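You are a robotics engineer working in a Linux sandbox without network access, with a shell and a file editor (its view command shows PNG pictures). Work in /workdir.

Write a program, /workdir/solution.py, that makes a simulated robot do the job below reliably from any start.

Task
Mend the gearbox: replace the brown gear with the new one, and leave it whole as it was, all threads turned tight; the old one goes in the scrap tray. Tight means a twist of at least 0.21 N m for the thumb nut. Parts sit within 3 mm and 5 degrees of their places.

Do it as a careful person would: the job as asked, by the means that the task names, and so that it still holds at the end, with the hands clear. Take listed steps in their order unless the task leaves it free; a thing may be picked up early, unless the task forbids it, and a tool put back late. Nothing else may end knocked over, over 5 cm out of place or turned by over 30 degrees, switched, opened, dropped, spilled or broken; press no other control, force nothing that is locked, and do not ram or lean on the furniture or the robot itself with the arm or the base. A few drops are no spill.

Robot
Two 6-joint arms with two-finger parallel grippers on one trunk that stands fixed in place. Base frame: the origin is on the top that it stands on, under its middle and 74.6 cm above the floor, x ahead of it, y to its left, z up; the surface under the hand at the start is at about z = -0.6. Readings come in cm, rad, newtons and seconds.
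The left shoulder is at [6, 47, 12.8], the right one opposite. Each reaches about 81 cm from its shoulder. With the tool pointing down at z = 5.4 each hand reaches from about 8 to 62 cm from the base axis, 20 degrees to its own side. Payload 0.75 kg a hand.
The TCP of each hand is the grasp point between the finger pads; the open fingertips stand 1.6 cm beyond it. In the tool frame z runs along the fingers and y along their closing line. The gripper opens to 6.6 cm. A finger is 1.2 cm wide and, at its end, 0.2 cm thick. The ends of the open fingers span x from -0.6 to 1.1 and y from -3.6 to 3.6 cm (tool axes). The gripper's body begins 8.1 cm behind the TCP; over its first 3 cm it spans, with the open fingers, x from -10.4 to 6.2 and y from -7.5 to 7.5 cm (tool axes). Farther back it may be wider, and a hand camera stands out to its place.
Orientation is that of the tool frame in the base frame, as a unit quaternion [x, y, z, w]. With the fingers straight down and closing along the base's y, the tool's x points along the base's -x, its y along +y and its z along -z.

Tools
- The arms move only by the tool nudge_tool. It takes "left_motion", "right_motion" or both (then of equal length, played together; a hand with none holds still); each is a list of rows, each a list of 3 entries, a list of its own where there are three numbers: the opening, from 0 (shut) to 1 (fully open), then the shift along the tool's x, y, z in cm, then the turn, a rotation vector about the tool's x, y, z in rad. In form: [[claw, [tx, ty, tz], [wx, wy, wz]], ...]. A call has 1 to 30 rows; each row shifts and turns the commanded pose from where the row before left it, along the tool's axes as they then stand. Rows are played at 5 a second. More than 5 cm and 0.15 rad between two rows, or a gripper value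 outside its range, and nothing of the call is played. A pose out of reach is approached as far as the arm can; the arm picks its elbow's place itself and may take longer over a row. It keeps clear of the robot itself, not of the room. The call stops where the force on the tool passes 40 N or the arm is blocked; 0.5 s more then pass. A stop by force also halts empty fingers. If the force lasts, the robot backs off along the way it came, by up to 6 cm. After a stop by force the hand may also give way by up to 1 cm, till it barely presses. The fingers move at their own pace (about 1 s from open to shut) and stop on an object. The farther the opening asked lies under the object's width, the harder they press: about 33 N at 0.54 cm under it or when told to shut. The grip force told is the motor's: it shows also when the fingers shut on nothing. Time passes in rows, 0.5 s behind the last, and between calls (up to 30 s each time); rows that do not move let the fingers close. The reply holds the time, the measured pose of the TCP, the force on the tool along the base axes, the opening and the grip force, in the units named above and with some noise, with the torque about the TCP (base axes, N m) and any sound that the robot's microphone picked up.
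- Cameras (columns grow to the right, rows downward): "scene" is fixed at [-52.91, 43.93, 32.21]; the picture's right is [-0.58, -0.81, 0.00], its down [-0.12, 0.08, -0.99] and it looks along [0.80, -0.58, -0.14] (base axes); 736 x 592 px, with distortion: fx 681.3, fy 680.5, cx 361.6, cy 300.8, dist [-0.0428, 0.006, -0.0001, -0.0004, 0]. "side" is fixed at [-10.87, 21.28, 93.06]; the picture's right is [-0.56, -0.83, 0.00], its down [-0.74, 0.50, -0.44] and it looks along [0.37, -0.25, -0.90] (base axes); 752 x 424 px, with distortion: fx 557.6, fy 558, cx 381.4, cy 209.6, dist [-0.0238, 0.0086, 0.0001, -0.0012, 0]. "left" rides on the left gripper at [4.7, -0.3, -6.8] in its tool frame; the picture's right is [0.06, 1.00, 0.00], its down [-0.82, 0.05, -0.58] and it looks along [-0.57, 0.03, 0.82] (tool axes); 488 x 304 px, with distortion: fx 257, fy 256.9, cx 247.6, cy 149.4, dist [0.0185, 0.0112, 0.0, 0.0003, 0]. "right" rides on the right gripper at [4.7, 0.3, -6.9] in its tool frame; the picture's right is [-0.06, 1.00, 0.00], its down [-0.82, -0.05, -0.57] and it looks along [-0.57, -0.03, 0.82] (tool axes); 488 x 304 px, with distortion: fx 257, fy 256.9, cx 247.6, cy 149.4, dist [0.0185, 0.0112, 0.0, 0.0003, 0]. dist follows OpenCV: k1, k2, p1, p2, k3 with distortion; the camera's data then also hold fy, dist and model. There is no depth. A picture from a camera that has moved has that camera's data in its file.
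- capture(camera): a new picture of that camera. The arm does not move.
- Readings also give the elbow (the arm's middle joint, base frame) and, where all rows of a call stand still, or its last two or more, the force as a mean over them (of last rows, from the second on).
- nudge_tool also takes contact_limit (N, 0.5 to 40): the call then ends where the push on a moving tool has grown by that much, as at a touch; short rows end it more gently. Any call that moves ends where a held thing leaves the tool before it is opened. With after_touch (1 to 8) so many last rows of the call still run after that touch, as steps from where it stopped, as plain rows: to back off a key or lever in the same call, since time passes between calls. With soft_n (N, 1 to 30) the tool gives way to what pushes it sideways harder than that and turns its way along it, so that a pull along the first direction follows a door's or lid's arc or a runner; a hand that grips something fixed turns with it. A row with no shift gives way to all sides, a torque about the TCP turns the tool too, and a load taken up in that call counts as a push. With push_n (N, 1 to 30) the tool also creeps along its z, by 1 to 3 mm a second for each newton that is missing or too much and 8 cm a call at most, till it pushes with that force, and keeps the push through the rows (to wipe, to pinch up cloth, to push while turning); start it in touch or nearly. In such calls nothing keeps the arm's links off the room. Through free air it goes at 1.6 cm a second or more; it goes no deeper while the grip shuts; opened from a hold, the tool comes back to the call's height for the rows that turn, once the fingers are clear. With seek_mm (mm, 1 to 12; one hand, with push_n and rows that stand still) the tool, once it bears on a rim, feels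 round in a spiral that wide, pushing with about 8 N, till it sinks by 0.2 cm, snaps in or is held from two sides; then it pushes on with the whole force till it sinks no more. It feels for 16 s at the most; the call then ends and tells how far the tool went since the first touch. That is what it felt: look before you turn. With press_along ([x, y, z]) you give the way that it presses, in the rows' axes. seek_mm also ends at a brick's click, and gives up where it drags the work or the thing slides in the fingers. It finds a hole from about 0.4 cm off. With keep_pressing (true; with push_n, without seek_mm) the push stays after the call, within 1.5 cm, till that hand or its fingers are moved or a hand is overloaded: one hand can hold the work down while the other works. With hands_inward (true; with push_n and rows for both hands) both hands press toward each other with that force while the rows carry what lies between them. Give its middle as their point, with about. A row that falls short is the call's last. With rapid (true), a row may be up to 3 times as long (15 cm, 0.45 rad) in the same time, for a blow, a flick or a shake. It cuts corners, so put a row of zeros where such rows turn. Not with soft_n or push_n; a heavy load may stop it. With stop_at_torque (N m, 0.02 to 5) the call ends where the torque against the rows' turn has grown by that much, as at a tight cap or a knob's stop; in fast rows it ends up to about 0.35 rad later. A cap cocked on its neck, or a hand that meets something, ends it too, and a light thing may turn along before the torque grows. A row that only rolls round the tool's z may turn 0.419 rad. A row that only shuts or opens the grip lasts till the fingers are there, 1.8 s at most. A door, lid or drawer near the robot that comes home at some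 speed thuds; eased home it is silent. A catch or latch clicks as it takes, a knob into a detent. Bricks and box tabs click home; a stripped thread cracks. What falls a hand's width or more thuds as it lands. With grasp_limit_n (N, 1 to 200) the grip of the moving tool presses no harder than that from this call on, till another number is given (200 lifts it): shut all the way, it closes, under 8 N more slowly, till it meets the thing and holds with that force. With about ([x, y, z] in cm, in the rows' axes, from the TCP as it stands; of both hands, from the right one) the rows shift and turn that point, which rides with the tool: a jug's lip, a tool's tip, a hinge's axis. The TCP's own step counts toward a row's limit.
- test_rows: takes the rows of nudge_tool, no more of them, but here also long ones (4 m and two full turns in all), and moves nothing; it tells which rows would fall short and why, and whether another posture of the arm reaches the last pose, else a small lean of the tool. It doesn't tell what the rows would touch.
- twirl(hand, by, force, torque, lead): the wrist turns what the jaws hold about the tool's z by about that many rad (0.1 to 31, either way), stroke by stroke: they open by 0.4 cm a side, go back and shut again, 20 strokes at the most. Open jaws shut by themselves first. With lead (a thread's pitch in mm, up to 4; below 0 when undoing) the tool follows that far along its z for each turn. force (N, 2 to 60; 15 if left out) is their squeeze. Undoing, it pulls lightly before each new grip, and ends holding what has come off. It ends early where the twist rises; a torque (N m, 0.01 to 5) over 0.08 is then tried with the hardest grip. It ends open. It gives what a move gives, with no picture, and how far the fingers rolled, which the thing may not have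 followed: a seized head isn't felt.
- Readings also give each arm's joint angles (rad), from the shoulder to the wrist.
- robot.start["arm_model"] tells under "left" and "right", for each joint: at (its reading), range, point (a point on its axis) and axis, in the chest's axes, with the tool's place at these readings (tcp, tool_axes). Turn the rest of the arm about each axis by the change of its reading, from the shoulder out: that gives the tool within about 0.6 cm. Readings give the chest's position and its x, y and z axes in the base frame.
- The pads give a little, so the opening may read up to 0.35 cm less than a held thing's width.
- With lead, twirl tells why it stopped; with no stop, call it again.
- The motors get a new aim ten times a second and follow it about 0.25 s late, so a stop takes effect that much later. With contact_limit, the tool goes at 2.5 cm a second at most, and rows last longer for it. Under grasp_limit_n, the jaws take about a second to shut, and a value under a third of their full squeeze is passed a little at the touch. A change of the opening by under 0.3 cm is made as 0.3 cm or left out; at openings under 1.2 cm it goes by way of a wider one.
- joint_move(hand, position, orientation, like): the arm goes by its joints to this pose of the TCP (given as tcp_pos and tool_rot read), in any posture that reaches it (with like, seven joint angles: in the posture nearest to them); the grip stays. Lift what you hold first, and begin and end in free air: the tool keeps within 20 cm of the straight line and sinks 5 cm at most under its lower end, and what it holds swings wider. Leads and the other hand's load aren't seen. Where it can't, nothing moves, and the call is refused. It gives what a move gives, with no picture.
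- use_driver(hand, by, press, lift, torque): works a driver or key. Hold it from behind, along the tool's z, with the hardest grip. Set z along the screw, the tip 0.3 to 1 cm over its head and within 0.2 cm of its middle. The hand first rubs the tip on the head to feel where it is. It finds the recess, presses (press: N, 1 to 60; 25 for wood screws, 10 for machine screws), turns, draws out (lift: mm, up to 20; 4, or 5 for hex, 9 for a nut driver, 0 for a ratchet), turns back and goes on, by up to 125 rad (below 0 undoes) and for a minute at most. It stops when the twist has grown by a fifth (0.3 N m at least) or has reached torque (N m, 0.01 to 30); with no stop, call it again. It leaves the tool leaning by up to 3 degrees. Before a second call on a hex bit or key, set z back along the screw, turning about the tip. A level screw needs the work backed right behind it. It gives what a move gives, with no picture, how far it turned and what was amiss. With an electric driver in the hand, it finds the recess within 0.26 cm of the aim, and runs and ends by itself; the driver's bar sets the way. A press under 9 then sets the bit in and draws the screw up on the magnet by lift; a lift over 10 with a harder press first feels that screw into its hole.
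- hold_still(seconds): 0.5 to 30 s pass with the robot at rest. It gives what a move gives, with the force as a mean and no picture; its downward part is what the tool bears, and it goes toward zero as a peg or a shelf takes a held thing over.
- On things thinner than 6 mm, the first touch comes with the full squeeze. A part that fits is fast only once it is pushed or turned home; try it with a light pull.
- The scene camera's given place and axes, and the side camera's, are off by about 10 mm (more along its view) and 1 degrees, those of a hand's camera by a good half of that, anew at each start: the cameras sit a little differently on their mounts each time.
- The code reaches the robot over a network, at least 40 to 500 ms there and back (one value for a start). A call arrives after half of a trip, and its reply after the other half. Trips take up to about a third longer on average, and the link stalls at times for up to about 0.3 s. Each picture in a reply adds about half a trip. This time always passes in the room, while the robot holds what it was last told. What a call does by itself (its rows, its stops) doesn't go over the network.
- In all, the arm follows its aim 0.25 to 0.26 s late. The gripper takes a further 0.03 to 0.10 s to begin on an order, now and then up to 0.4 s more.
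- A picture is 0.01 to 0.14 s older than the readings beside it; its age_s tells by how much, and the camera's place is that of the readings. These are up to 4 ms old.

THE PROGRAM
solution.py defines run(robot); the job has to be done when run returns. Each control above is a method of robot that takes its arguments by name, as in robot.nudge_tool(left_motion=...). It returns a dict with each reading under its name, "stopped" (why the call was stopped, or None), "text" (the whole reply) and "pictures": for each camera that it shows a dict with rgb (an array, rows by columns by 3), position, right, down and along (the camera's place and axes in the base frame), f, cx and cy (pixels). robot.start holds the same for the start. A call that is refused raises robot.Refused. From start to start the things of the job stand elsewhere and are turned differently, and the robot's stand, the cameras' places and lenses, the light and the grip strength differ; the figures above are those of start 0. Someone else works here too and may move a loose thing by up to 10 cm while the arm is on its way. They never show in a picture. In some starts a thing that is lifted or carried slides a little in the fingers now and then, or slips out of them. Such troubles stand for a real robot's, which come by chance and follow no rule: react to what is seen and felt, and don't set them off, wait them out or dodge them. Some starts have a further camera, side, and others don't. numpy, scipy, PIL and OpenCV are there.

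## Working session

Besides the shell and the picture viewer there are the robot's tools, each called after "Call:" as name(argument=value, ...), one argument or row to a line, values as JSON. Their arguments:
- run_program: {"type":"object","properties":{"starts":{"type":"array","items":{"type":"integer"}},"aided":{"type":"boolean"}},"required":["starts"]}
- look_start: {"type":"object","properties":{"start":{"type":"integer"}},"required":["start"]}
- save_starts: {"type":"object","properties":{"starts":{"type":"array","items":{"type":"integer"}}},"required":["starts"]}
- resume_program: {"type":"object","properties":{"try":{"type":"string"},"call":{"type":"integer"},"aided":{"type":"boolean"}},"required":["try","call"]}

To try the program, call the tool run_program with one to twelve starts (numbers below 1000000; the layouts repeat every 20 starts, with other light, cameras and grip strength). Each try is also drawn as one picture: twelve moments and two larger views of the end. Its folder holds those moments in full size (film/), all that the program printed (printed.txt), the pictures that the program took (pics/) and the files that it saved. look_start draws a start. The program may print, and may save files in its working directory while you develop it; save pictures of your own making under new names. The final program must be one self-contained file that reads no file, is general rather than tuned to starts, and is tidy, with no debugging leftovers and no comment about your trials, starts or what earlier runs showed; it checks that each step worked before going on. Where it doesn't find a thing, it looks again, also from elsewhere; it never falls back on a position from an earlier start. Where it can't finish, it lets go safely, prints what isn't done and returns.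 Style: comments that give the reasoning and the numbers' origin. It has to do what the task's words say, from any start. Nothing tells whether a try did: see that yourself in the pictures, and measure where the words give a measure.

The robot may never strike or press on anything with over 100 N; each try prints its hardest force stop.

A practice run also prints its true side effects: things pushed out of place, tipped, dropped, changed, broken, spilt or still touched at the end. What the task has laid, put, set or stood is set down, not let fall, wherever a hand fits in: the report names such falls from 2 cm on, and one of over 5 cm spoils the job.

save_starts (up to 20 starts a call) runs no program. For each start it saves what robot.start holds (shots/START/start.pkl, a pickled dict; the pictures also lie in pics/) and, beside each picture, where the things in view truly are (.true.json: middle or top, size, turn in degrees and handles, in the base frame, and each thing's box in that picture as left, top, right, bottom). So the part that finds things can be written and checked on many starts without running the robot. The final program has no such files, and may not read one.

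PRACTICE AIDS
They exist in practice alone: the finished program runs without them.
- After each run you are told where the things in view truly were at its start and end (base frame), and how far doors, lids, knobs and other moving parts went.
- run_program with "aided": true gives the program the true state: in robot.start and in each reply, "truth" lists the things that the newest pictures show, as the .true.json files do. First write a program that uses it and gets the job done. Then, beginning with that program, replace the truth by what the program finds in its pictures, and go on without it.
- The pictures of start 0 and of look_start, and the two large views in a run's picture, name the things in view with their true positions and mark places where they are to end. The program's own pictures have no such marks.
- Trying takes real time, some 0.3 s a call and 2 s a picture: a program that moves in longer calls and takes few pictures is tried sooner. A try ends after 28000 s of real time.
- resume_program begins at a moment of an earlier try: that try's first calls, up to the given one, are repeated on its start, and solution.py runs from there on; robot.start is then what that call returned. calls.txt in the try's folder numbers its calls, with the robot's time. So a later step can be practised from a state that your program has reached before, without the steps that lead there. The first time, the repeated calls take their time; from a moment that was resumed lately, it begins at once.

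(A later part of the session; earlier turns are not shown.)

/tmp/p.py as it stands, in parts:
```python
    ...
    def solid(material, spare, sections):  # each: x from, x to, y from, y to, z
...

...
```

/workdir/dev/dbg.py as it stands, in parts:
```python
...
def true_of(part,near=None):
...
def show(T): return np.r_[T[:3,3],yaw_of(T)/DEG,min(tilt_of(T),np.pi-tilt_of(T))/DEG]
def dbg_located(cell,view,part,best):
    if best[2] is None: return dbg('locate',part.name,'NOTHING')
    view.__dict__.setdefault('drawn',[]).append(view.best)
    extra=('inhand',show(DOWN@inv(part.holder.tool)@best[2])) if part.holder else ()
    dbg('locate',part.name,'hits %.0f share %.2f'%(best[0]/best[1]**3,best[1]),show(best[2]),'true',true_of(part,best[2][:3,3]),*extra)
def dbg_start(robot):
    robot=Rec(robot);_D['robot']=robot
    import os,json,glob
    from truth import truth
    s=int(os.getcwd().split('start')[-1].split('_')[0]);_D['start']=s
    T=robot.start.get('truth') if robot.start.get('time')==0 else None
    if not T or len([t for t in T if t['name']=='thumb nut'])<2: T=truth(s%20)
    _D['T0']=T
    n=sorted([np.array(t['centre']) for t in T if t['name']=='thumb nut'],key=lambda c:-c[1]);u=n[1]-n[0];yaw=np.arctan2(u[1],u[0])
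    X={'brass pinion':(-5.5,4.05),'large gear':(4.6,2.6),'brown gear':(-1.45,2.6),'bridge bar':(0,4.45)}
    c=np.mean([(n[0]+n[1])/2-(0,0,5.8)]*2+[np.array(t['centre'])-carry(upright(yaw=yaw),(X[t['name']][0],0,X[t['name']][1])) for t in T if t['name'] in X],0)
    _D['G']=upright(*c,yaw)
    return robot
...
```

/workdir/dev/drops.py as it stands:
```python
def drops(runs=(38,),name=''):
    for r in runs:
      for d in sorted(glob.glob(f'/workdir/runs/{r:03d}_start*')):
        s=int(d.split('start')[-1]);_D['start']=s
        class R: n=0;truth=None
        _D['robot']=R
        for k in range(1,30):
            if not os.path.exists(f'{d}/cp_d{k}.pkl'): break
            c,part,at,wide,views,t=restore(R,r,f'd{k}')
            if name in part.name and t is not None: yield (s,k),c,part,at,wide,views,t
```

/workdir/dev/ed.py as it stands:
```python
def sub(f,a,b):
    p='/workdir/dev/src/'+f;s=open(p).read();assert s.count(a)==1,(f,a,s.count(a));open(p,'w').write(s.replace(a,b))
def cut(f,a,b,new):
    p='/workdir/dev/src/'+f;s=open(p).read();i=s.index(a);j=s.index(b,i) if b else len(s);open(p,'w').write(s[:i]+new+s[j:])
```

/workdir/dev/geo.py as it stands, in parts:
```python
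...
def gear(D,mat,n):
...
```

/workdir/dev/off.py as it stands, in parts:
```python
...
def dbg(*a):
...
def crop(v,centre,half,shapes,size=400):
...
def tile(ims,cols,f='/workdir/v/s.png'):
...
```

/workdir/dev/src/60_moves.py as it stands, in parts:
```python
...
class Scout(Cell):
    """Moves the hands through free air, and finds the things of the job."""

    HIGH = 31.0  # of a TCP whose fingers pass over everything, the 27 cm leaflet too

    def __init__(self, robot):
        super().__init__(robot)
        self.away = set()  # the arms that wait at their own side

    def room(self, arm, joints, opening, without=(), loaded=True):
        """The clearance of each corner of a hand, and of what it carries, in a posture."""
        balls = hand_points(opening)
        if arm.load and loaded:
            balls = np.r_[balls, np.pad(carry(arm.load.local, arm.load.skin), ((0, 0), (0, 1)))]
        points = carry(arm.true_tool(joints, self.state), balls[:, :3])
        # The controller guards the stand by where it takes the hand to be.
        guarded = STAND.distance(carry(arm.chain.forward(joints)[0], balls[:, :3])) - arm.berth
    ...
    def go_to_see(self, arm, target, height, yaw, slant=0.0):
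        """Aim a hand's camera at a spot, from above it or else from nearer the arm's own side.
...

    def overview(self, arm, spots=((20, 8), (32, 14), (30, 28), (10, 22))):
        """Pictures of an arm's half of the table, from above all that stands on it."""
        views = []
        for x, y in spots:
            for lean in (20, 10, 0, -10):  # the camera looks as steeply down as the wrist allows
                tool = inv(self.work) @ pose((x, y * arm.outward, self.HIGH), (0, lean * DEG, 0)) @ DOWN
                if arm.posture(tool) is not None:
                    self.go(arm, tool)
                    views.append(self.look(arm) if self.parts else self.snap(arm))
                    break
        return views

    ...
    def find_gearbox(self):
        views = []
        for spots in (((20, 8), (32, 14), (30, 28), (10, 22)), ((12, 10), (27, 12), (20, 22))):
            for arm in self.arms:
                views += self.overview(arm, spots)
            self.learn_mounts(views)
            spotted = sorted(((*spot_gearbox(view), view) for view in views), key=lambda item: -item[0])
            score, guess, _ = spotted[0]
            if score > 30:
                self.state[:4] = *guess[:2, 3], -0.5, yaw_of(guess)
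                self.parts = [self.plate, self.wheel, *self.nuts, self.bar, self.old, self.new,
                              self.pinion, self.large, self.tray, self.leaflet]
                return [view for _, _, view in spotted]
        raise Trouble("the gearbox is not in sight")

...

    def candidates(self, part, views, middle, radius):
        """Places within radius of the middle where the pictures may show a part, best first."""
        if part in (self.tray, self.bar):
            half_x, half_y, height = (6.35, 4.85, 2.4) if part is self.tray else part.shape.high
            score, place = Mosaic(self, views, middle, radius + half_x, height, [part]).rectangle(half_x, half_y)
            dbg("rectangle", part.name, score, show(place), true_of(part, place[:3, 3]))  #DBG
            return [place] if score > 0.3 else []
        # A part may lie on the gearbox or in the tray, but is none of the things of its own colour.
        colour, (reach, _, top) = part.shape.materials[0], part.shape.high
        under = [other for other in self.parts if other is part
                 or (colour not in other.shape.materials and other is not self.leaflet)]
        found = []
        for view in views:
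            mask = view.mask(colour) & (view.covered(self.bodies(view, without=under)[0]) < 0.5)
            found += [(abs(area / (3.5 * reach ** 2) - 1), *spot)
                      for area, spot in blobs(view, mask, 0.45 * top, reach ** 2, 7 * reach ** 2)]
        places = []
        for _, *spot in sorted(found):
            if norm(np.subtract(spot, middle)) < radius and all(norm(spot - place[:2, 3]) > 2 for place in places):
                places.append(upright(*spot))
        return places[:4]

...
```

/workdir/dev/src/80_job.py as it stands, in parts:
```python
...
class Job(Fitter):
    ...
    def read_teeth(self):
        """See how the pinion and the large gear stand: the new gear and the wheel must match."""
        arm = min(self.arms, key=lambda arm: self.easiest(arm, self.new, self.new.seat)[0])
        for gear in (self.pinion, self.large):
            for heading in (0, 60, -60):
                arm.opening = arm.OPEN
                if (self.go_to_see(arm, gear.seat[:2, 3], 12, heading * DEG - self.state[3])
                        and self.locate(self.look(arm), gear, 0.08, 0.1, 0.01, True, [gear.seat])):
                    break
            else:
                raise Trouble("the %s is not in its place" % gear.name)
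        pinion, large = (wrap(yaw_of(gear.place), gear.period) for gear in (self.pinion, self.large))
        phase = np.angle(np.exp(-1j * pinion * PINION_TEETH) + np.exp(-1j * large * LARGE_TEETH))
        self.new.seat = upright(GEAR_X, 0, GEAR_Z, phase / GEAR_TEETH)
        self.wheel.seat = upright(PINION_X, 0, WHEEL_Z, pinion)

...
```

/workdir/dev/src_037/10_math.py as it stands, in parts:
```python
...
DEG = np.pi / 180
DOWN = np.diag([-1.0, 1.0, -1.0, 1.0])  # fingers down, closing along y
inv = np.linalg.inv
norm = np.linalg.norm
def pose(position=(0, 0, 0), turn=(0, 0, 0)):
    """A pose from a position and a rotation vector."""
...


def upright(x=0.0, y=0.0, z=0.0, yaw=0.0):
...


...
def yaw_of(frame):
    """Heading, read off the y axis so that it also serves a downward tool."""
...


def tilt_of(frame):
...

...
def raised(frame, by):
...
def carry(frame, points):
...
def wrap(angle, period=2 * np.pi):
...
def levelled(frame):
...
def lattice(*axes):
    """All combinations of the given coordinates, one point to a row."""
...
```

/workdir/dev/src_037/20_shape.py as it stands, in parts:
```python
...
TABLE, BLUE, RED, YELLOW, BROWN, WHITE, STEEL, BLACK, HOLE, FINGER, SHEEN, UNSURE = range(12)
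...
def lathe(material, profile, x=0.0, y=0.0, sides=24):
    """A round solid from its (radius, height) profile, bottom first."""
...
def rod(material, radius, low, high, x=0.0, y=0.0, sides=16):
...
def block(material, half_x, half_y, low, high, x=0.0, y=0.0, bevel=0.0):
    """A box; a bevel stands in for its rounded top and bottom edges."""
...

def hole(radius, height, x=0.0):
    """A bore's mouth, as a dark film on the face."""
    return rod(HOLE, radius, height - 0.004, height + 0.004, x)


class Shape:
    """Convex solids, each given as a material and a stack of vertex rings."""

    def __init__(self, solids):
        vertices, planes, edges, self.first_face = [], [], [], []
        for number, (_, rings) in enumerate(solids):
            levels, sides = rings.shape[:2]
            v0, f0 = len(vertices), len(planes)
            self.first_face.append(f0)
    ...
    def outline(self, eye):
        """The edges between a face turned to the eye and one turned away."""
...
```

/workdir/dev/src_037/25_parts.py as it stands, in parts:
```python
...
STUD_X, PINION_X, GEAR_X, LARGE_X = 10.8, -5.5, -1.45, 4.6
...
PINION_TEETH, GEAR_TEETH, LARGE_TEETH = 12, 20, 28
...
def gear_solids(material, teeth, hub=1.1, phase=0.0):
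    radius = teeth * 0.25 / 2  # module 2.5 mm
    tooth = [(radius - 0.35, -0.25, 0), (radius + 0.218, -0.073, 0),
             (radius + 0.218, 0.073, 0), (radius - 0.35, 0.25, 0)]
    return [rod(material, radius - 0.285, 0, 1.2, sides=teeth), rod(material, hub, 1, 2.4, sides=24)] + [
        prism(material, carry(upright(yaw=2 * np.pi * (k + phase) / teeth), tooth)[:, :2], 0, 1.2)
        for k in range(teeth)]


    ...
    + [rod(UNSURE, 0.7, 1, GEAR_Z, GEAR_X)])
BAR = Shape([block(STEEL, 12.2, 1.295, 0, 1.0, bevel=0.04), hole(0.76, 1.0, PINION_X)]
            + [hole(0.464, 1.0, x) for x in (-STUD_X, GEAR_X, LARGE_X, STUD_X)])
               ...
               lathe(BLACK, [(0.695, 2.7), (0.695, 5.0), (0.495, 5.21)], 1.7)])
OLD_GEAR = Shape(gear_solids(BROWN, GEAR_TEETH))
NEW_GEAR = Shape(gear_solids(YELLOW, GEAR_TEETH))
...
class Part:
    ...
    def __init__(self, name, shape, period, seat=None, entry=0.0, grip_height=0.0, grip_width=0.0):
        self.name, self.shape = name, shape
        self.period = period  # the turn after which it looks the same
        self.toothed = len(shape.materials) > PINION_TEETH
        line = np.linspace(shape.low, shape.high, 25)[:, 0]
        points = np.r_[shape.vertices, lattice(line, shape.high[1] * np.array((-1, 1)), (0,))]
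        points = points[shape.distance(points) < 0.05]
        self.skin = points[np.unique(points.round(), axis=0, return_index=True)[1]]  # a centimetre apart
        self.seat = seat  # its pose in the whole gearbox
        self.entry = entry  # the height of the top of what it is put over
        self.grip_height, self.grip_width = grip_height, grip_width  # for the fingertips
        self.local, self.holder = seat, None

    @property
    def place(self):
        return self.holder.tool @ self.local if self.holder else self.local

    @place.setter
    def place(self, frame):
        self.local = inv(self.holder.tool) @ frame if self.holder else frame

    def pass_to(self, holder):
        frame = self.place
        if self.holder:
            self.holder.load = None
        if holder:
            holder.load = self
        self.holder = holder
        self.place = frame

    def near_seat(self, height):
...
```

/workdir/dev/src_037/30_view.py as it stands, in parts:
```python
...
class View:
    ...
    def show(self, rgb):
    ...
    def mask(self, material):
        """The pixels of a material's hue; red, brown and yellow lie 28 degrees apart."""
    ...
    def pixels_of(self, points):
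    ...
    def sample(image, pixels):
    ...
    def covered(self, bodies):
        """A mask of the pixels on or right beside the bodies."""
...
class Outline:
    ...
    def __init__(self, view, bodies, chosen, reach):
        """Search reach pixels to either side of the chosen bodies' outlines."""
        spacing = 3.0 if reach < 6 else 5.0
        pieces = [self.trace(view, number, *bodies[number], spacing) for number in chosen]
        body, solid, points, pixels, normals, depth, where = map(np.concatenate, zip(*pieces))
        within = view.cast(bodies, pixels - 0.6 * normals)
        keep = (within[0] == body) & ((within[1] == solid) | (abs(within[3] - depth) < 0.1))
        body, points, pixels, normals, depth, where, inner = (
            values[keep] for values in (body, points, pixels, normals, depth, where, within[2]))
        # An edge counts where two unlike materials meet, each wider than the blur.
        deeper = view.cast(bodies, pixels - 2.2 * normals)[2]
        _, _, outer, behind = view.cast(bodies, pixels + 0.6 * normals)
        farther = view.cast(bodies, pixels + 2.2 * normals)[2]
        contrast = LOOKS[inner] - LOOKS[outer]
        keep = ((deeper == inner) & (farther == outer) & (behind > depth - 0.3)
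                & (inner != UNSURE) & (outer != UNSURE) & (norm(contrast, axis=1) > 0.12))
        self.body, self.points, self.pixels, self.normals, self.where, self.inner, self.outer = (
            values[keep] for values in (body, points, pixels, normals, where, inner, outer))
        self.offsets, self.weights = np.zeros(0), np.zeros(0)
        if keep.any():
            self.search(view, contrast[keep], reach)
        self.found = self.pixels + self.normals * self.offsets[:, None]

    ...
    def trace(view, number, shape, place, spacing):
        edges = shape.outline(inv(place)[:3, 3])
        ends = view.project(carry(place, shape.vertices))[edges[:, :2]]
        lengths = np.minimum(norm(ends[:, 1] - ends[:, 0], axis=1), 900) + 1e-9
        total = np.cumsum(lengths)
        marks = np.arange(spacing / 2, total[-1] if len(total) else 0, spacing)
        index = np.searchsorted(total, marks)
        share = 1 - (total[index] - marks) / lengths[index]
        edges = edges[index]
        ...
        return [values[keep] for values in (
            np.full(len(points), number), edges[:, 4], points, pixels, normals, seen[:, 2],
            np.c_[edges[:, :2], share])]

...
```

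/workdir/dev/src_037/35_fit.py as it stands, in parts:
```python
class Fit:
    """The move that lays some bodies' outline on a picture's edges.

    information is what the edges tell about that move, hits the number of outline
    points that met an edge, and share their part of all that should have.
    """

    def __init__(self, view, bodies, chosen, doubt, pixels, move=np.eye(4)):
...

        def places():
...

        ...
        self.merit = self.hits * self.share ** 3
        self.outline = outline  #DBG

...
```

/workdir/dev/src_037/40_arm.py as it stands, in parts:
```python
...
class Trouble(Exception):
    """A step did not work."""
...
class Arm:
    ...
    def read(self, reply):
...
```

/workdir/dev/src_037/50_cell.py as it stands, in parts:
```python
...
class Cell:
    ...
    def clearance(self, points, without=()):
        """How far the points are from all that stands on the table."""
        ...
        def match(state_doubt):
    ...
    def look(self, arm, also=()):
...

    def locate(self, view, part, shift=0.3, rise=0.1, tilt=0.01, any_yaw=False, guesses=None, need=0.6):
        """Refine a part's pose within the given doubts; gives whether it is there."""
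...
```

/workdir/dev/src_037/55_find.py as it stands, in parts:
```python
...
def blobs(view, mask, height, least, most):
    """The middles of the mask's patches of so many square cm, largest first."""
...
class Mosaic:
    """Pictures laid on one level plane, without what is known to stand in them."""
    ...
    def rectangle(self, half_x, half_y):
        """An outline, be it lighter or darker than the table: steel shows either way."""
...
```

View /workdir/v/s.png

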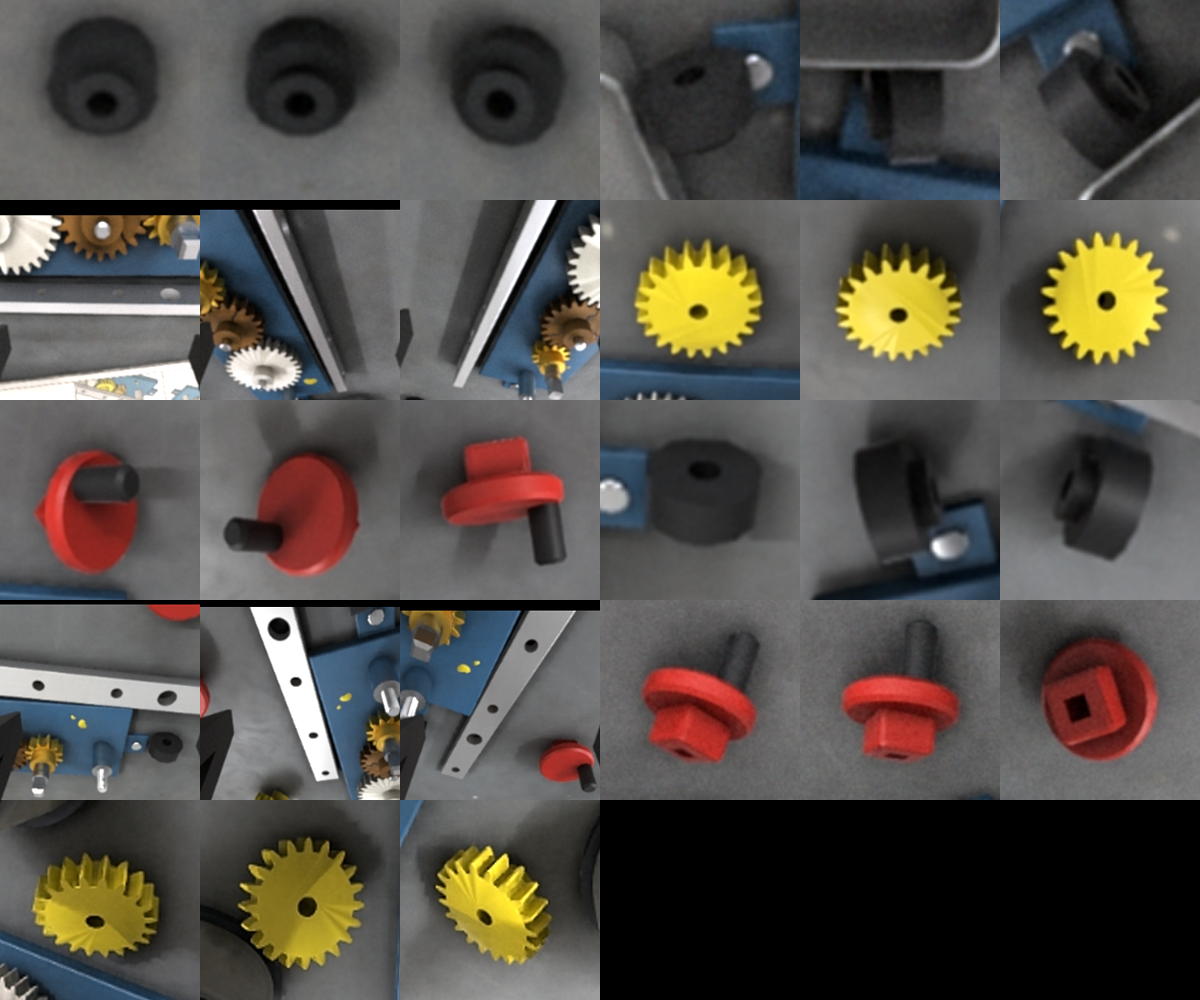

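```bash
cd /workdir/dev; python3 - <<'E'
from ed import *
sub('25_parts.py','''    return [rod(material, radius - 0.285, 0, 1.2, sides=teeth), rod(material, hub, 1, 2.4, sides=24)] + [''',
'''    return [rod(material, radius - 0.285, 0, 1.2, sides=teeth), rod(material, hub, 1, 2.4, sides=24),
            *bore(0.42, 2.4)] + [''')
cut('25_parts.py','BAR = Shape(','OLD_GEAR','''BAR = Shape([block(STEEL, 12.2, 1.295, 0, 1.0, bevel=0.04), *bore(0.76, 1.0, PINION_X)]
            + [mouth for x in (-STUD_X, GEAR_X, LARGE_X, STUD_X) for mouth in bore(0.464, 1.0, x)])
NUT = Shape([rod(BLACK, 1.495, 0.47, 1.7, sides=12), rod(BLACK, 0.9, 0, 0.6), *bore(0.42, 1.7)])
WHEEL = Shape([lathe(RED, [(2.34, 1.645), (2.595, 1.9), (2.595, 2.5), (2.34, 2.757)], sides=40),
               block(RED, 1.25, 1.25, 0, 2.0), block(HOLE, 0.52, 0.52, -0.004, 0.004),
               lathe(BLACK, [(0.695, 2.7), (0.695, 5.0), (0.495, 5.21)], 1.7)])
''')
cut('20_shape.py','def hole(','class Shape','''def bore(radius, height, x=0.0):
    """A bore's two mouths, as dark films on the faces."""
    return [rod(HOLE, radius, z - 0.004, z + 0.004, x) for z in (0, height)]


''')
sub('25_parts.py','''        self.toothed = len(shape.materials) > PINION_TEETH
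''','')
sub('30_view.py','''        body, points, pixels, normals, depth, where, inner = (
            values[keep] for values in (body, points, pixels, normals, depth, where, within[2]))''','''        body, solid, points, pixels, normals, depth, inner = (
            values[keep] for values in (body, solid, points, pixels, normals, depth, within[2]))''')
sub('30_view.py','body, solid, points, pixels, normals, depth, where = map','body, solid, points, pixels, normals, depth = map')
sub('30_view.py','''        self.body, self.points, self.pixels, self.normals, self.where, self.inner, self.outer = (
            values[keep] for values in (body, points, pixels, normals, where, inner, outer))''','''        self.body, self.solid, self.points, self.pixels, self.normals, self.inner, self.outer = (
            values[keep] for values in (body, solid, points, pixels, normals, inner, outer))''')
sub('30_view.py','''points, pixels, normals, seen[:, 2],
            np.c_[edges[:, :2], share])]''','''points, pixels, normals, seen[:, 2])]''')
sub('35_fit.py','''    points that met an edge, and share their part of all that should have.
''','''    points that met an edge, and share their part of all that should have. holes
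    is that share for the hole that fits worst.
''')
sub('35_fit.py','''        self.outline = outline  #DBG''','''        mouths = [met[outline.solid == solid] for solid in set(outline.solid[outline.inner == HOLE])]
        self.holes = min((mouth.mean() for mouth in mouths if len(mouth) > 7), default=1)
        self.outline = outline  #DBG''')
cut('50_cell.py','    def locate(',None,'''    def match(self, view, part, guess, shift, rise, tilt):
        """Fit a part's outline from a guess with these doubts; gives the fit and the pose."""
        kept, part.place = part.local, guess
        bodies, numbers = self.bodies(view)
        part.local = kept
        # Shifts count along the work frame's axes, turns about the part's own.
        seen = bodies[numbers[part]][1]
        middle, axes = carry(seen, part.middle), seen[:3, :3]
        roll = tilt ** 2 if part is self.bar else tilt  # glare widens the bar just as a small roll would
        spread = np.block([[view.camera[:3, :3].T, np.cross(middle, axes.T).T], [np.zeros((3, 3)), axes]])
        spread = spread * (shift, shift, rise, roll, tilt, min(part.period / 6, 0.2))
        fit = Fit(view, bodies, [numbers[part]], spread @ spread.T, 2.5 * view.focal[0] * max(shift, rise) / middle[2])
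        return fit, view.camera @ fit.move @ inv(view.camera) @ guess

    def locate(self, view, part, shift=0.3, rise=0.1, tilt=0.01, any_yaw=False, need=0.6):
        """Refine a part's pose within the given doubts; gives whether it is there."""
        guesses = part.spins(part.place) if any_yaw else [part.place]
        fit, place = max((self.match(view, part, guess, shift, rise, tilt) for guess in guesses),
                         key=lambda result: result[0].merit)
        dbg_located(self, view, part, fit, place)  #DBG
        # Blur hides a third of a gear's outline, and its own shade half of a nut's. The holes
        # tell a nut's top from its bottom and how far along the bar lies; in the air they are not dark.
        there = fit.hits >= 12 and fit.share >= need * (0.65 if part.period < 1 else 1) and (
            part.holder or fit.holes > 0.3)
        if there:
            part.place = place
        return there
''')
sub('25_parts.py','''    def pass_to(self''','''    @property
    def middle(self):
        return np.array([0, 0, min(self.shape.high[2] / 2, 2.0)])

    def spins(self, place):
        """Poses round the part's axis, so close together that a fit finds the true one from them."""
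        count = 3 if self.period < 1 else 12
        return [place @ upright(yaw=wrap(k * self.period / count, self.period)) for k in range(count)]

    def pass_to(self''')
sub('80_job.py','''                arm.opening = arm.OPEN
                if (self.go_to_see(arm, gear.seat[:2, 3], 12, heading * DEG - self.state[3])
                        and self.locate(self.look(arm), gear, 0.08, 0.1, 0.01, True, [gear.seat])):''','''                arm.opening, gear.place = arm.OPEN, gear.seat
                if (self.go_to_see(arm, gear.seat[:2, 3], 12, heading * DEG - self.state[3])
                        and self.locate(self.look(arm), gear, 0.08, 0.1, 0.01, any_yaw=True)):''')
s=open('dbg.py').read();i=s.index('def dbg_located');j=s.index('def dbg_start')
s=s[:i]+'''def showp(part,T):
    return np.r_[carry(T,(0,0,part.shape.high[2]/2))[:2] if tilt_of(T)>0.15 else T[:2,3],T[2,3],yaw_of(T)/DEG,tilt_of(T)/DEG]
def dbg_located(cell,view,part,fit,place):
    view.__dict__.setdefault('drawn',[]).append(fit.outline)
    extra=('inhand',show(DOWN@inv(part.holder.tool)@place)) if part.holder else ()
    dbg('locate',part.name,'hits %.0f share %.2f %.1f'%(fit.hits,fit.share,fit.holes),showp(part,place),'true',true_of(part,place[:3,3]),*extra)
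'''+s[j:]
open('dbg.py','w').write(s)
E
cat > r1.py <<'E'
import sys,time
exec(open('/workdir/dev/off.py').read());exec(open('/workdir/dev/drops.py').read())
def own_mask(self,view,part):
    colour=part.shape.materials[0]
    under = [other for other in self.parts if other is part or (colour not in other.shape.materials and other is not self.leaflet)]
    return view.mask(colour) & (view.covered(self.bodies(view, without=under)[0]) < 0.5)
def guesses_for(self,part,views,middle):
    across=np.arange(-3,3.1,0.25);points=lattice(across,across,np.arange(0.75,8,0.25))+(*middle,0)
    score=1
    for view in views:
        blur=0.6*part.shape.high[0]*view.focal[0]/norm(view.camera[:3,3]-points.mean(0))
        m=cv2.GaussianBlur(own_mask(self,view,part).astype(np.float32),(0,0),blur)
        score=score*(0.1+view.sample(m,view.pixels_of(points)[None])[0])
    centre=points[np.argmax(score*(1-0.02*points[:,2]))]
    return centre,[upright(*centre,yaw)@pose(turn=(0,tilt,0))@pose(-part.middle) for tilt,yaw in lattice(np.arange(0,181,30),np.arange(0,360,30))*DEG]
def recognize(self,part,views,guesses):
    for shift,tilt in((0.6,0.2),(0.3,0.08),(0.2,0.04)):
        beam=[(0,[],g) for g in guesses]
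        for view in views:
            new=[]
            for score,fits,g in beam:
                fit,place=self.match(view,part,g,shift,shift,tilt)
                turned=norm(place[:3,2]-g[:3,2])/tilt
                new.append((score+np.log(fit.merit*(0.3+fit.holes)+1)-0.1*turned**2,fits+[fit],place))
            beam=sorted(new,key=lambda e:-e[0])[:max(len(new)//2,4)]
        guesses=[s for _,_,g in beam[:4] for s in (part.spins(g) if shift>.5 else [g])]
    return beam
if __name__=='__main__':
  rng=np.random.default_rng(0);ims=[]
  for key,c,part,at,wide,views,t in drops(name=sys.argv[1]):
    if key[0]==31 and 'nut' in part.name: continue
    t0=time.time();centre,G=guesses_for(c,part,views,t[:2]+rng.normal(0,.7,2));beam=recognize(c,part,views,G)
    sc,fits,P=beam[0]
    print(key,len(views),'c',(centre-(*t[:2],0)).round(1),'err',(showp(part,P)-t)[:2],'low %.2f'%carry(P,part.shape.vertices)[:,2].min(),'tilt %.0f true %.0f'%(tilt_of(P)/DEG,t[4]),' '.join('%.0f/%.2f/%.1f'%(f.hits,f.share,f.holes) for f in fits),'%.0fs'%(time.time()-t0),flush=True)
E
export OMP_NUM_THREADS=1; (python3 r1.py wheel; python3 r1.py gear) > /tmp/a.txt & python3 r1.py nut; wait; cat /tmp/a.txt
```

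```text
(20, 1) 3 c [-0.2  0.4  0.8] err [-0.06  0.1 ] low -0.06 tilt 2 true 0 48/0.96/1.0 42/0.79/1.0 39/0.78/1.0 3s
(20, 2) 3 c [-0.1  0.3  0.8] err [0.02 0.07] low 0.01 tilt 0 true 0 49/0.91/1.0 40/0.75/1.0 46/0.85/1.0 3s
(20, 3) 3 c [-0.1  0.   0.8] err [-0.03 -0.04] low -0.09 tilt 179 true 180 52/1.00/1.0 50/0.93/1.0 53/0.94/1.0 3s
(20, 4) 3 c [0.2 0.2 0.8] err [0.58 0.55] low 1.13 tilt 10 true 0 3/0.08/0.1 29/0.55/0.8 8/0.14/0.1 3s
(20, 5) 3 c [0.3 0.6 0.8] err [0.15 0.07] low 0.26 tilt 96 true 96 26/0.78/1.0 17/0.78/1.0 17/0.62/1.0 3s
(24, 3) 3 c [-0.2  0.5  0.8] err [0.06 0.17] low 0.06 tilt 1 true 0 43/0.86/1.0 42/0.85/1.0 41/0.81/1.0 2s
(24, 4) 3 c [-0.1  0.1  0.8] err [-0.03  0.06] low -0.13 tilt 90 true 90 43/0.96/1.0 23/0.64/1.0 29/0.81/1.0 3s
(24, 5) 3 c [-0.1  0.2  0.8] err [0.06 0.01] low -0.15 tilt 2 true 0 37/0.73/1.0 39/0.75/1.0 37/0.68/0.8 2s
(24, 6) 3 c [-1.1  0.8  0.8] err [-0.81 -0.42] low -1.27 tilt 112 true 90 12/0.55/1.0 13/0.56/1.0 9/0.39/1.0 2s
(27, 4) 3 c [0.  0.5 0.8] err [-0.14 -0.02] low 0.01 tilt 179 true 180 54/1.00/1.0 47/0.90/1.0 40/0.81/1.0 3s
(27, 5) 3 c [0.2 0.2 0.8] err [0.05 0.02] low -0.00 tilt 2 true 0 52/1.00/1.0 42/0.80/1.0 42/0.73/1.0 2s
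(27, 6) 3 c [0.  0.2 6.5] err [0.01 0.01] low 5.57 tilt 0 true 0 59/1.00/1.0 59/1.00/1.0 67/0.87/0.9 3s
(28, 3) 3 c [-0.4  0.3  0.8] err [-0.03  0.18] low 0.16 tilt 1 true 0 47/0.90/1.0 47/0.88/1.0 46/0.81/1.0 2s
(28, 4) 3 c [-0.3  0.4  0.8] err [-0.01  0.21] low 0.23 tilt 1 true 0 46/0.89/1.0 46/0.87/1.0 45/0.79/1.0 2s
(28, 5) 3 c [-0.3  0.2  0.8] err [-0.04  0.15] low 0.21 tilt 1 true 0 46/0.87/1.0 36/0.69/1.0 45/0.79/1.0 2s
(28, 6) 3 c [-0.2  0.4  0.8] err [-0.02  0.02] low 0.06 tilt 1 true 0 55/1.00/1.0 42/0.79/1.0 46/0.85/1.0 3s
(28, 7) 3 c [-0.6  0.6  0.8] err [-0.06  0.06] low -0.11 tilt 1 true 0 33/0.63/1.0 19/1.00/1.0 30/0.53/1.0 2s
(28, 8) 3 c [-0.1 -0.   6.5] err [0.04 0.04] low 5.74 tilt 1 true 0 59/1.00/1.0 60/1.00/1.0 69/0.97/1.0 4s
(32, 2) 3 c [0.  0.2 0.8] err [0.02 0.02] low 0.04 tilt 1 true 0 51/0.98/1.0 49/0.94/1.0 44/0.79/1.0 2s
(32, 3) 3 c [0.8 0.5 0.8] err [ 0.04 -0.05] low -0.14 tilt 92 true 90 42/0.80/1.0 28/0.89/1.0 19/0.61/1.0 3s
(24, 2) 3 c [0.6 0.7 2. ] err [-0.1  -0.12] low -0.20 tilt 59 true 57 81/0.90/1.0 81/0.93/1.0 84/0.90/1.0 4s
(27, 1) 3 c [-0.1 -0.4  1.5] err [-0.03 -0.13] low -0.04 tilt 0 true 0 89/0.95/1.0 82/0.93/1.0 89/0.97/1.0 4s
(27, 2) 3 c [-0.4  0.   1.8] err [-0.07 -0.07] low -0.13 tilt 1 true 0 88/0.94/1.0 85/0.92/1.0 91/0.87/1.0 4s
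(27, 3) 3 c [0.4 0.4 1.8] err [-0.04 -0.04] low -0.01 tilt 145 true 145 73/0.77/1.0 64/0.70/1.0 69/0.78/0.1 4s
(28, 2) 3 c [-0.7 -0.6  1.5] err [-0.01 -0.05] low -0.15 tilt 57 true 57 81/0.93/1.0 80/0.94/1.0 93/0.98/1.0 4s
(31, 2) 3 c [0.1 0.8 1.8] err [ 0.11 -0.18] low -0.40 tilt 57 true 56 73/0.94/1.0 68/0.84/1.0 64/0.82/1.0 4s
(32, 1) 3 c [-1.1  0.1  2. ] err [-0.12 -0.12] low -0.03 tilt 57 true 57 81/0.98/1.0 53/0.79/1.0 91/0.95/1.0 4s
(24, 1) 3 c [ 0.1 -0.1  1.2] err [ 0.07 -0.13] low -0.00 tilt 179 true 180 94/0.81/0.0 77/0.73/0.0 95/0.66/0.5 4s
(28, 1) 3 c [-0.1  0.3  1.5] err [-0.02 -0.01] low -0.13 tilt 145 true 145 88/0.89/0.1 79/0.78/0.2 80/0.83/0.0 5s
(31, 1) 3 c [ 0.1 -0.2  6.2] err [ 0.01 -0.08] low 4.83 tilt 179 true 180 118/0.87/0.0 96/0.75/0.0 147/0.77/0.9 10s
```

```bash
cd /workdir/dev; python3 - <<'E'
__name__='x'
exec(open('/workdir/dev/r1.py').read())
ims=[]
for key,c,part,at,wide,views,t in drops():
    if key in((20,4),(24,6)):
        ims+=[crop(v,(*t[:2],1),3,[],200) for v in views]
    if key in((24,1),(27,3)):
        centre,G=guesses_for(c,part,views,t[:2]);P=recognize(c,part,views,G)[0][2]
        ims+=[crop(v,P[:3,3],1.2 if key[0]==24 else 2,[(part.shape,P)],200) for v in views]
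        for v in views:
            o=c.match(v,part,P,.1,.1,.01)[0].outline;print(key,o.offsets[o.inner==HOLE].round(1),carry(inv(v.camera),P[:3,3])[2]/257)
tile(ims,6)
E
```

```text
(24, 1) [-0.3 -0.6 -0.6 -0.6 -0.4  0.1  0.  -0.4 -0.3  0. ] 0.07933550608820777
(24, 1) [-0.7 -0.7 -0.4 -0.4 -0.4 -1.2 -0.2 -0.2 -0.4 -0.4] 0.07962686324050626
(24, 1) [-0.6 -0.5 -0.3 -0.3 -0.6 -0.7 -0.6 -0.1 -0.1 -0.1 -0.1 -0.3] 0.07379374450791464
(27, 3) [-2.4 -3.9 -3.6 -3.1 -4.5  1.5  1.7  2.5] 0.07689678052315624
(27, 3) [-3.4 -2.9  0.6 -2.9 -3. ] 0.0777745371920755
(27, 3) [-0.8 -0.9 -0.9 -1.1 -1.1 -0.  -0.2 -0.2 -0.4 -0.6 -1.3 -1.4 -1.3 -1.3  0.2 -0.3 -0.2 -0.3 -0.4  2.2] 0.06979647705012423
```

View /workdir/v/s.png

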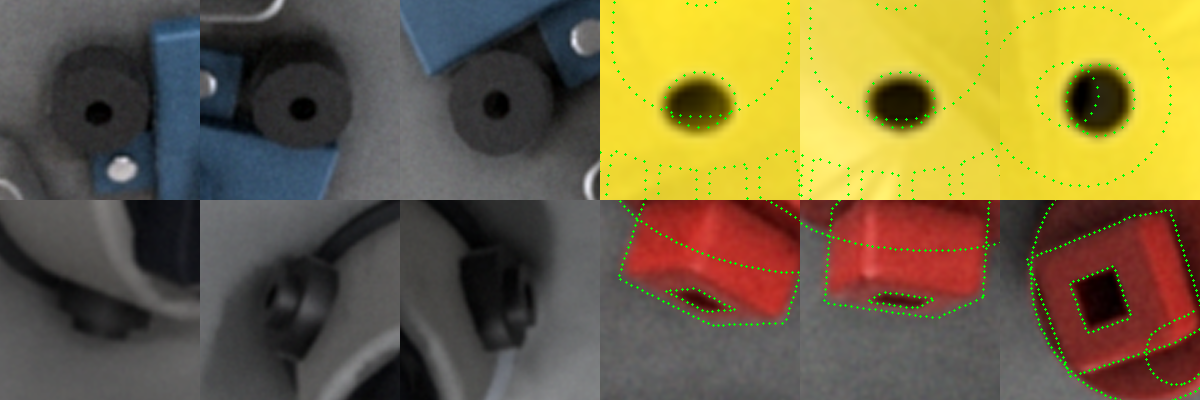

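```bash
cd /workdir/dev; python3 - <<'E'
from ed import *
sub('25_parts.py''',''' sides=24),
            *bore(0.42, 2.4)] + [''',''' sides=24)] + [''')
sub('25_parts.py',' block(HOLE, 0.52, 0.52, -0.004, 0.004),','')
E
python3 - <<'E'
__name__='x'
exec(open('/workdir/dev/r1.py').read())
for key,c,part,at,wide,views,t in drops():
    if key in((20,4),):
        for sh,ti in((.6,.2),(.4,.1),(.3,.08),(.2,.04),(.1,.01)):
          for off in(0,.3):
            R=[c.match(v,part,upright(t[0]+off,t[1]+off,0,t[3]*DEG),sh,sh,ti) for v in views]
            print(sh,off,[('%.0f/%.2f/%.1f'%(f.hits,f.share,f.holes),'z%.1f t%.0f'%(P[2,3],tilt_of(P)/DEG)) for f,P in R])
E
```

```text
0.6 0 [('31/0.62/1.0', 'z-0.0 t3'), ('38/0.70/1.0', 'z0.0 t1'), ('31/0.54/0.5', 'z1.9 t14')]
0.6 0.3 [('30/0.62/1.0', 'z-0.1 t3'), ('38/0.70/1.0', 'z0.0 t2'), ('31/0.53/0.5', 'z1.7 t12')]
0.4 0 [('31/0.64/1.0', 'z-0.0 t3'), ('38/0.70/1.0', 'z-0.0 t1'), ('29/0.54/1.0', 'z-0.1 t1')]
0.4 0.3 [('29/0.59/1.0', 'z-0.1 t2'), ('37/0.69/1.0', 'z0.0 t1'), ('29/0.55/1.0', 'z-0.0 t2')]
0.3 0 [('30/0.62/1.0', 'z-0.0 t2'), ('37/0.70/1.0', 'z-0.0 t1'), ('29/0.54/1.0', 'z-0.1 t1')]
0.3 0.3 [('29/0.59/1.0', 'z-0.1 t1'), ('38/0.70/1.0', 'z0.1 t1'), ('29/0.54/1.0', 'z-0.0 t2')]
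0.2 0 [('30/0.60/1.0', 'z-0.0 t1'), ('37/0.71/1.0', 'z-0.0 t1'), ('29/0.54/1.0', 'z-0.1 t1')]
0.2 0.3 [('28/0.57/1.0', 'z-0.1 t1'), ('36/0.67/1.0', 'z0.1 t1'), ('29/0.54/1.0', 'z0.0 t1')]
0.1 0 [('30/0.60/1.0', 'z-0.0 t0'), ('37/0.71/1.0', 'z-0.1 t0'), ('29/0.54/1.0', 'z-0.0 t0')]
0.1 0.3 [('8/0.16/0.1', 'z-0.0 t0'), ('39/0.73/1.0', 'z0.1 t0'), ('12/0.21/0.2', 'z0.0 t0')]
```

```bash
cd /workdir/dev; python3 - <<'E'
from ed import *
cut('60_moves.py','    def candidates(',None,'''    def own_mask(self, view, part):
        """The pixels of a part's colour, less those of other things that have it."""
        colour = part.shape.materials[0]
        unlike = [other for other in self.parts if other is part
                  or (colour not in other.shape.materials and other is not self.leaflet)]
        return view.mask(colour) & (view.covered(self.bodies(view, without=unlike)[0]) < 0.5)

    def candidates(self, part, views, middle, radius):
        """Places within radius of the middle where the pictures may show a part, best first."""
        found = []
        if part in (self.tray, self.bar):
            # Half length, half width and height of the top; the bar may be on edge or on the gearbox.
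            tops = [(6.35, 4.85, 2.4)] if part is self.tray else [(12.2, 0.5, 2.6), (12.2, 0.5, 3.6)] + [
                (12.2, 1.3, height) for height in range(1, 9 if radius < 20 else 3)]
            for half_x, half_y, height in tops:
                score, place = Mosaic(self, views, middle, radius + half_x, height, [part]).rectangle(half_x, half_y)
                found += [(-score, raised(place, height))] * (score > 0.3)
            dbg("rectangle", part.name, *[(round(-s, 2), show(p)) for s, p in sorted(found, key=lambda i: i[0])[:1]], true_of(part, np.r_[middle, 0]))  #DBG
        else:
            size = part.shape.high[0] ** 2
            found = [(abs(area / (3.5 * size) - 1), upright(*spot)) for view in views
                     for area, spot in blobs(view, self.own_mask(view, part), part.middle[2], 0.7 * size, 8 * size)
                     if norm(np.subtract(spot, middle)) < radius]
        places = []
        for _, place in sorted(found, key=lambda item: item[0]):
            if all(norm((place - other)[:2, 3]) > 3 for other in places):
                places.append(place)
        return places[:4]

    def guesses(self, part, views, place):
        """Rough poses for every way in which a part may lie near a place."""
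        if part is self.bar:
            return [raised(top, -0.5 - 0.8 * abs(np.sin(roll))) @ upright(yaw=yaw) @ pose(turn=(0, pitch, 0))
                    @ pose(turn=(roll, 0, 0)) @ pose(-part.middle)
                    for top in [place] + self.candidates(part, views, place[:2, 3], 6)[:1]
                    for yaw, pitch, roll in lattice((0, 180), (-8, 0, 8), range(-60, 91, 30)) * DEG]
        # Its middle is where all the views show its colour.
        across = np.arange(-3, 3.1, 0.25)
        points = lattice(across, across, np.arange(0.75, 10, 0.25)) + (*place[:2, 3], 0)
        scores = 1 - 0.02 * points[:, 2]
        for view in views:
            blur = 0.6 * part.shape.high[0] * view.focal[0] / norm((view.camera - place)[:3, 3])
            mask = cv2.GaussianBlur(self.own_mask(view, part).astype(np.float32), (0, 0), blur)
            scores = scores * (0.1 + view.sample(mask, view.pixels_of([points]))[0])
        return [upright(*points[scores.argmax()], yaw) @ pose(turn=(0, tilt, 0)) @ pose(-part.middle)
                for tilt, yaw in lattice(range(0, 181, 30), range(0, 360, 30)) * DEG]

    def recognize(self, part, views, guesses):
        """Find the pose that all views agree on, halving the guesses at each; gives whether there is one."""
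        for round_, (shift, tilt) in enumerate(((0.5, 0.15), (0.3, 0.07), (0.25, 0.04))):
            beam = [(0.0, [], guess) for guess in guesses]
            for view in views:
                tried = []
                for score, fits, guess in beam:
                    fit, place = self.match(view, part, guess, shift, shift / 2, tilt)
                    moved = np.r_[(place - guess)[:3, 2] / tilt, (place - guess)[:3] @ (*part.middle, 1) / shift]
                    score += np.log(1 + fit.merit * (0.5 + fit.holes)) - 0.1 * moved @ moved
                    tried.append((score, fits + [fit], place))
                beam = sorted(tried, key=lambda item: -item[0])[:max(len(tried) // 2, 4)]
            guesses = [place for _, _, place in beam[:6]]
            if round_ == 0 and part is not self.bar:
                guesses = [spin for place in guesses for spin in part.spins(place)]
        _, fits, place = beam[0]
        skin = carry(place, part.skin)
        support = min(skin[:, 2].min(), self.clearance(skin, [part]).min())
        dbg("recognize", part.name, *["%.0f/%.2f/%.1f" % (f.hits, f.share, f.holes) for f in fits], "support %.1f" % support, showp(part, place), "true", true_of(part, place[:3, 3]))  #DBG
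        there = sum(fit.hits > 14 and fit.share > 0.55 for fit in fits) > 1 and abs(support) < 0.8
        if there:
            part.place = place
        return there

    def look_round(self, place, height, slant, count):
        """Up to so many pictures of a place, from unlike sides."""
        nearer = self.arms[::1 if (self.work @ place)[1, 3] > 0 else -1]
        views = []
        for arm in [arm for arm in nearer if arm.load] or nearer:  # no needless carrying
            for heading in (0, -110, 110):
                if len(views) < count and self.go_to_see(
                        arm, place[:2, 3], height, heading * arm.outward * DEG - self.state[3], slant):
                    views.append(self.look(arm))
        return views

    def confirm(self, part, place):
        """Look closely at a place; gives whether the part is there."""
        if part is self.tray:
            places = self.candidates(part, self.look_round(place, 17, 0, 2), place[:2, 3], 6)
            part.local = places[0] if places else part.local
            return bool(places)
        views = self.look_round(place, 13, 6, 3)
        return len(views) > 1 and self.recognize(part, views, self.guesses(part, views, place))

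    def search(self, part, views):
        """Places to try: those in the given pictures, round where the part was, then ever farther off."""
        if views:
            yield from self.candidates(part, views, (0, 0), 45)
        if part.local is not None:
            last = levelled(part.place)
            if part is self.tray:
                yield last
            yield from self.candidates(part, self.look_round(last, 22, 0, 2), last[:2, 3], 16)
            yield last
        for spots in (self.NEAR, self.FAR, self.BETWEEN):
            yield from self.candidates(part, [view for arm in self.arms for view in self.overview(arm, spots)], (0, 0), 55)

    def find(self, part, views=()):
        if not any(self.confirm(part, place) for place in self.search(part, views)):
            raise Trouble("the %s is not in sight" % part.name)
''')
sub('60_moves.py','def overview(self, arm, spots=((20, 8), (32, 14), (30, 28), (10, 22))):','def overview(self, arm, spots):')
sub('60_moves.py','for spots in (((20, 8), (32, 14), (30, 28), (10, 22)), ((12, 10), (27, 12), (20, 22))):','for spots in (self.NEAR, self.BETWEEN):')
sub('60_moves.py','''the 27 cm leaflet too
''','''the 27 cm leaflet too
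    # Lookouts at that height, in the base frame and for the left arm.
    NEAR = (20, 8), (32, 14), (30, 28), (10, 22)
    BETWEEN = (12, 10), (27, 12), (20, 22)
    FAR = (42, 25), (25, 48), (-8, 22), (-24, 22)
''')
E
cat > r1.py <<'E'
import sys,time
exec(open('/workdir/dev/off.py').read());exec(open('/workdir/dev/drops.py').read())
last=[]
def dbg(*a): last.append(a)
if __name__=='__main__':
  rng=np.random.default_rng(0)
  for key,c,part,at,wide,views,t in drops(name=sys.argv[1]):
    if key[0]==31 and ('nut' in part.name or 'bar' in part.name): continue
    t0=time.time();C=c.candidates(part,[wide],at[:2,3],16);d=[round(norm(p[:2,3]-t[:2]),1) for p in C]
    P=C[int(np.argmin(d))] if C and min(d)<3 else upright(*t[:2]+rng.normal(0,.7,2))
    ok=c.recognize(part,views,c.guesses(part,views,P));a=last[-1]
    e=a[-3]-t
    if len(sys.argv)>2 or not ok or norm(e[:2])>.3 or abs(e[4])>4 or not d or d[0]>2:
      print(key,'cands',*d,ok,*a[2:-3],'err',e[:2],'z %.1f yaw %.0f/%.0f tilt %.0f/%.0f'%(a[-3][2],a[-3][3],t[3],a[-3][4],t[4]),'%.0fs'%(time.time()-t0),flush=True)
E
export OMP_NUM_THREADS=1; (python3 r1.py wheel; python3 r1.py gear; python3 r1.py bar all) > /tmp/a.txt 2>&1 & python3 r1.py nut; wait; cat /tmp/a.txt
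```

```text
(20, 4) cands 10.5 0.8 6.0 13.5 True 32/0.63/1.0 38/0.71/1.0 29/0.54/1.0 support 0.3 err [ 0.1  -0.01] z -0.1 yaw -116/-150 tilt 1/0 3s
(20, 5) cands 10.5 True 26/0.76/1.0 15/0.69/1.0 18/0.63/1.0 support 0.0 err [0.13 0.05] z 1.8 yaw -77/12 tilt 97/96 3s
(24, 6) cands 30.1 22.2 False 12/0.44/1.0 11/0.36/1.0 14/0.54/1.0 support -0.8 err [-0.18 -0.23] z 0.4 yaw -61/170 tilt 48/90 2s
(27, 4) cands 24.4 7.6 True 54/1.00/1.0 47/0.90/1.0 41/0.81/1.0 support 0.0 err [-0.13 -0.02] z 1.7 yaw 25/175 tilt 179/180 3s
(27, 6) cands 6.8 0.9 True 60/1.00/1.0 59/1.00/1.0 67/0.87/1.0 support 0.6 err [0.01 0.01] z 5.6 yaw -150/-0 tilt 0/0 3s
(28, 6) cands 12.1 1.0 19.1 True 55/1.00/1.0 42/0.78/1.0 46/0.85/1.0 support 0.5 err [-0.02  0.02] z 0.1 yaw 85/174 tilt 1/0 2s
(28, 7) cands 28.5 0.8 24.7 12.7 True 34/0.64/1.0 18/1.00/1.0 30/0.53/1.0 support 0.3 err [-0.05  0.06] z -0.1 yaw 129/10 tilt 1/0 2s
(28, 8) cands 15.2 0.8 8.0 11.1 True 59/1.00/1.0 60/1.00/1.0 69/0.95/1.0 support 0.7 err [0.05 0.05] z 5.7 yaw -179/-60 tilt 0/0 3s
(32, 3) cands 10.6 20.8 True 44/0.86/1.0 28/0.89/1.0 22/0.65/1.0 support -0.1 err [ 0.02 -0.02] z 1.4 yaw 85/175 tilt 91/90 2s
(31, 2) cands True 71/0.92/1.0 69/0.85/1.0 65/0.82/1.0 support -0.4 err [ 0.11 -0.18] z 0.7 yaw -103/-103 tilt 57/56 4s
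(32, 1) cands True 80/0.97/1.0 51/0.76/1.0 89/0.93/1.0 support 0.0 err [-0.11 -0.12] z 1.1 yaw 82/81 tilt 57/57 5s
Traceback (most recent call last):
  File "/workdir/dev/r1.py", line 9, in <module>
    t0=time.time();C=c.candidates(part,[wide],at[:2,3],16);d=[round(norm(p[:2,3]-t[:2]),1) for p in C]
                     ~~~~~~~~~~~~^^^^^^^^^^^^^^^^^^^^^^^^^
  File "src", line 1281, in candidates
TypeError: can't multiply sequence by non-int of type 'numpy.bool'
```

```bash
cd /workdir/dev; python3 - <<'E'
from ed import *
sub('60_moves.py','''                found += [(-score, raised(place, height))] * (score > 0.3)
''','''                if score > 0.3:
                    found.append((-score, raised(place, height)))
''')
sub('60_moves.py','skin = carry(place, part.skin)','skin = carry(place, np.r_[part.skin, part.shape.vertices])')
E
export OMP_NUM_THREADS=1; python3 r1.py bar all & python3 - <<'E'
__name__='x'
exec(open('/workdir/dev/r1.py').read())
ims=[]
for key,c,part,at,wide,views,t in drops(name='nut'):
    if key in((20,5),(32,3),(28,7),(27,6)):
        im=np.clip(wide.rgb*110,0,255).astype(np.uint8);m=c.own_mask(wide,part).astype(np.uint8)
        cv2.drawContours(im,cv2.findContours(m,cv2.RETR_LIST,cv2.CHAIN_APPROX_NONE)[0],-1,(0,255,0),1)
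        cv2.circle(im,tuple(wide.pixels_of([(*t[:2],1+t[2])])[0].astype(int)),25,(255,0,255),1);ims.append(im)
tile(ims,2)
E
wait
```

```text
(20, 6) cands 1.5 5.1 True 202/0.65/0.0 176/1.00/1.0 173/0.99/1.0 support -0.5 err [0.44 0.03] z 1.2 yaw 173/-1 tilt 73/90 8s
(24, 7) cands 2.5 False 134/0.53/0.0 188/0.89/0.3 147/0.76/0.0 support -1.4 err [ 0.09 -0.53] z -1.1 yaw -2/-1 tilt 6/180 7s
(27, 7) cands 10.0 True 64/0.88/1.0 105/0.63/0.1 43/0.77/0.0 support 0.1 err [-0.81 11.88] z 1.2 yaw 8/-0 tilt 31/4 7s
(28, 9) cands 0.2 True 245/0.92/1.0 211/1.00/1.0 177/0.80/1.0 support -0.1 err [-0.04 -0.02] z -0.0 yaw -2/-2 tilt 1/0 7s
(32, 4) cands 0.0 False 168/0.71/0.0 5/0.05/1.0 167/0.99/1.0 support -1.6 err [-0.8   0.23] z 0.3 yaw -26/-2 tilt 96/90 7s
```

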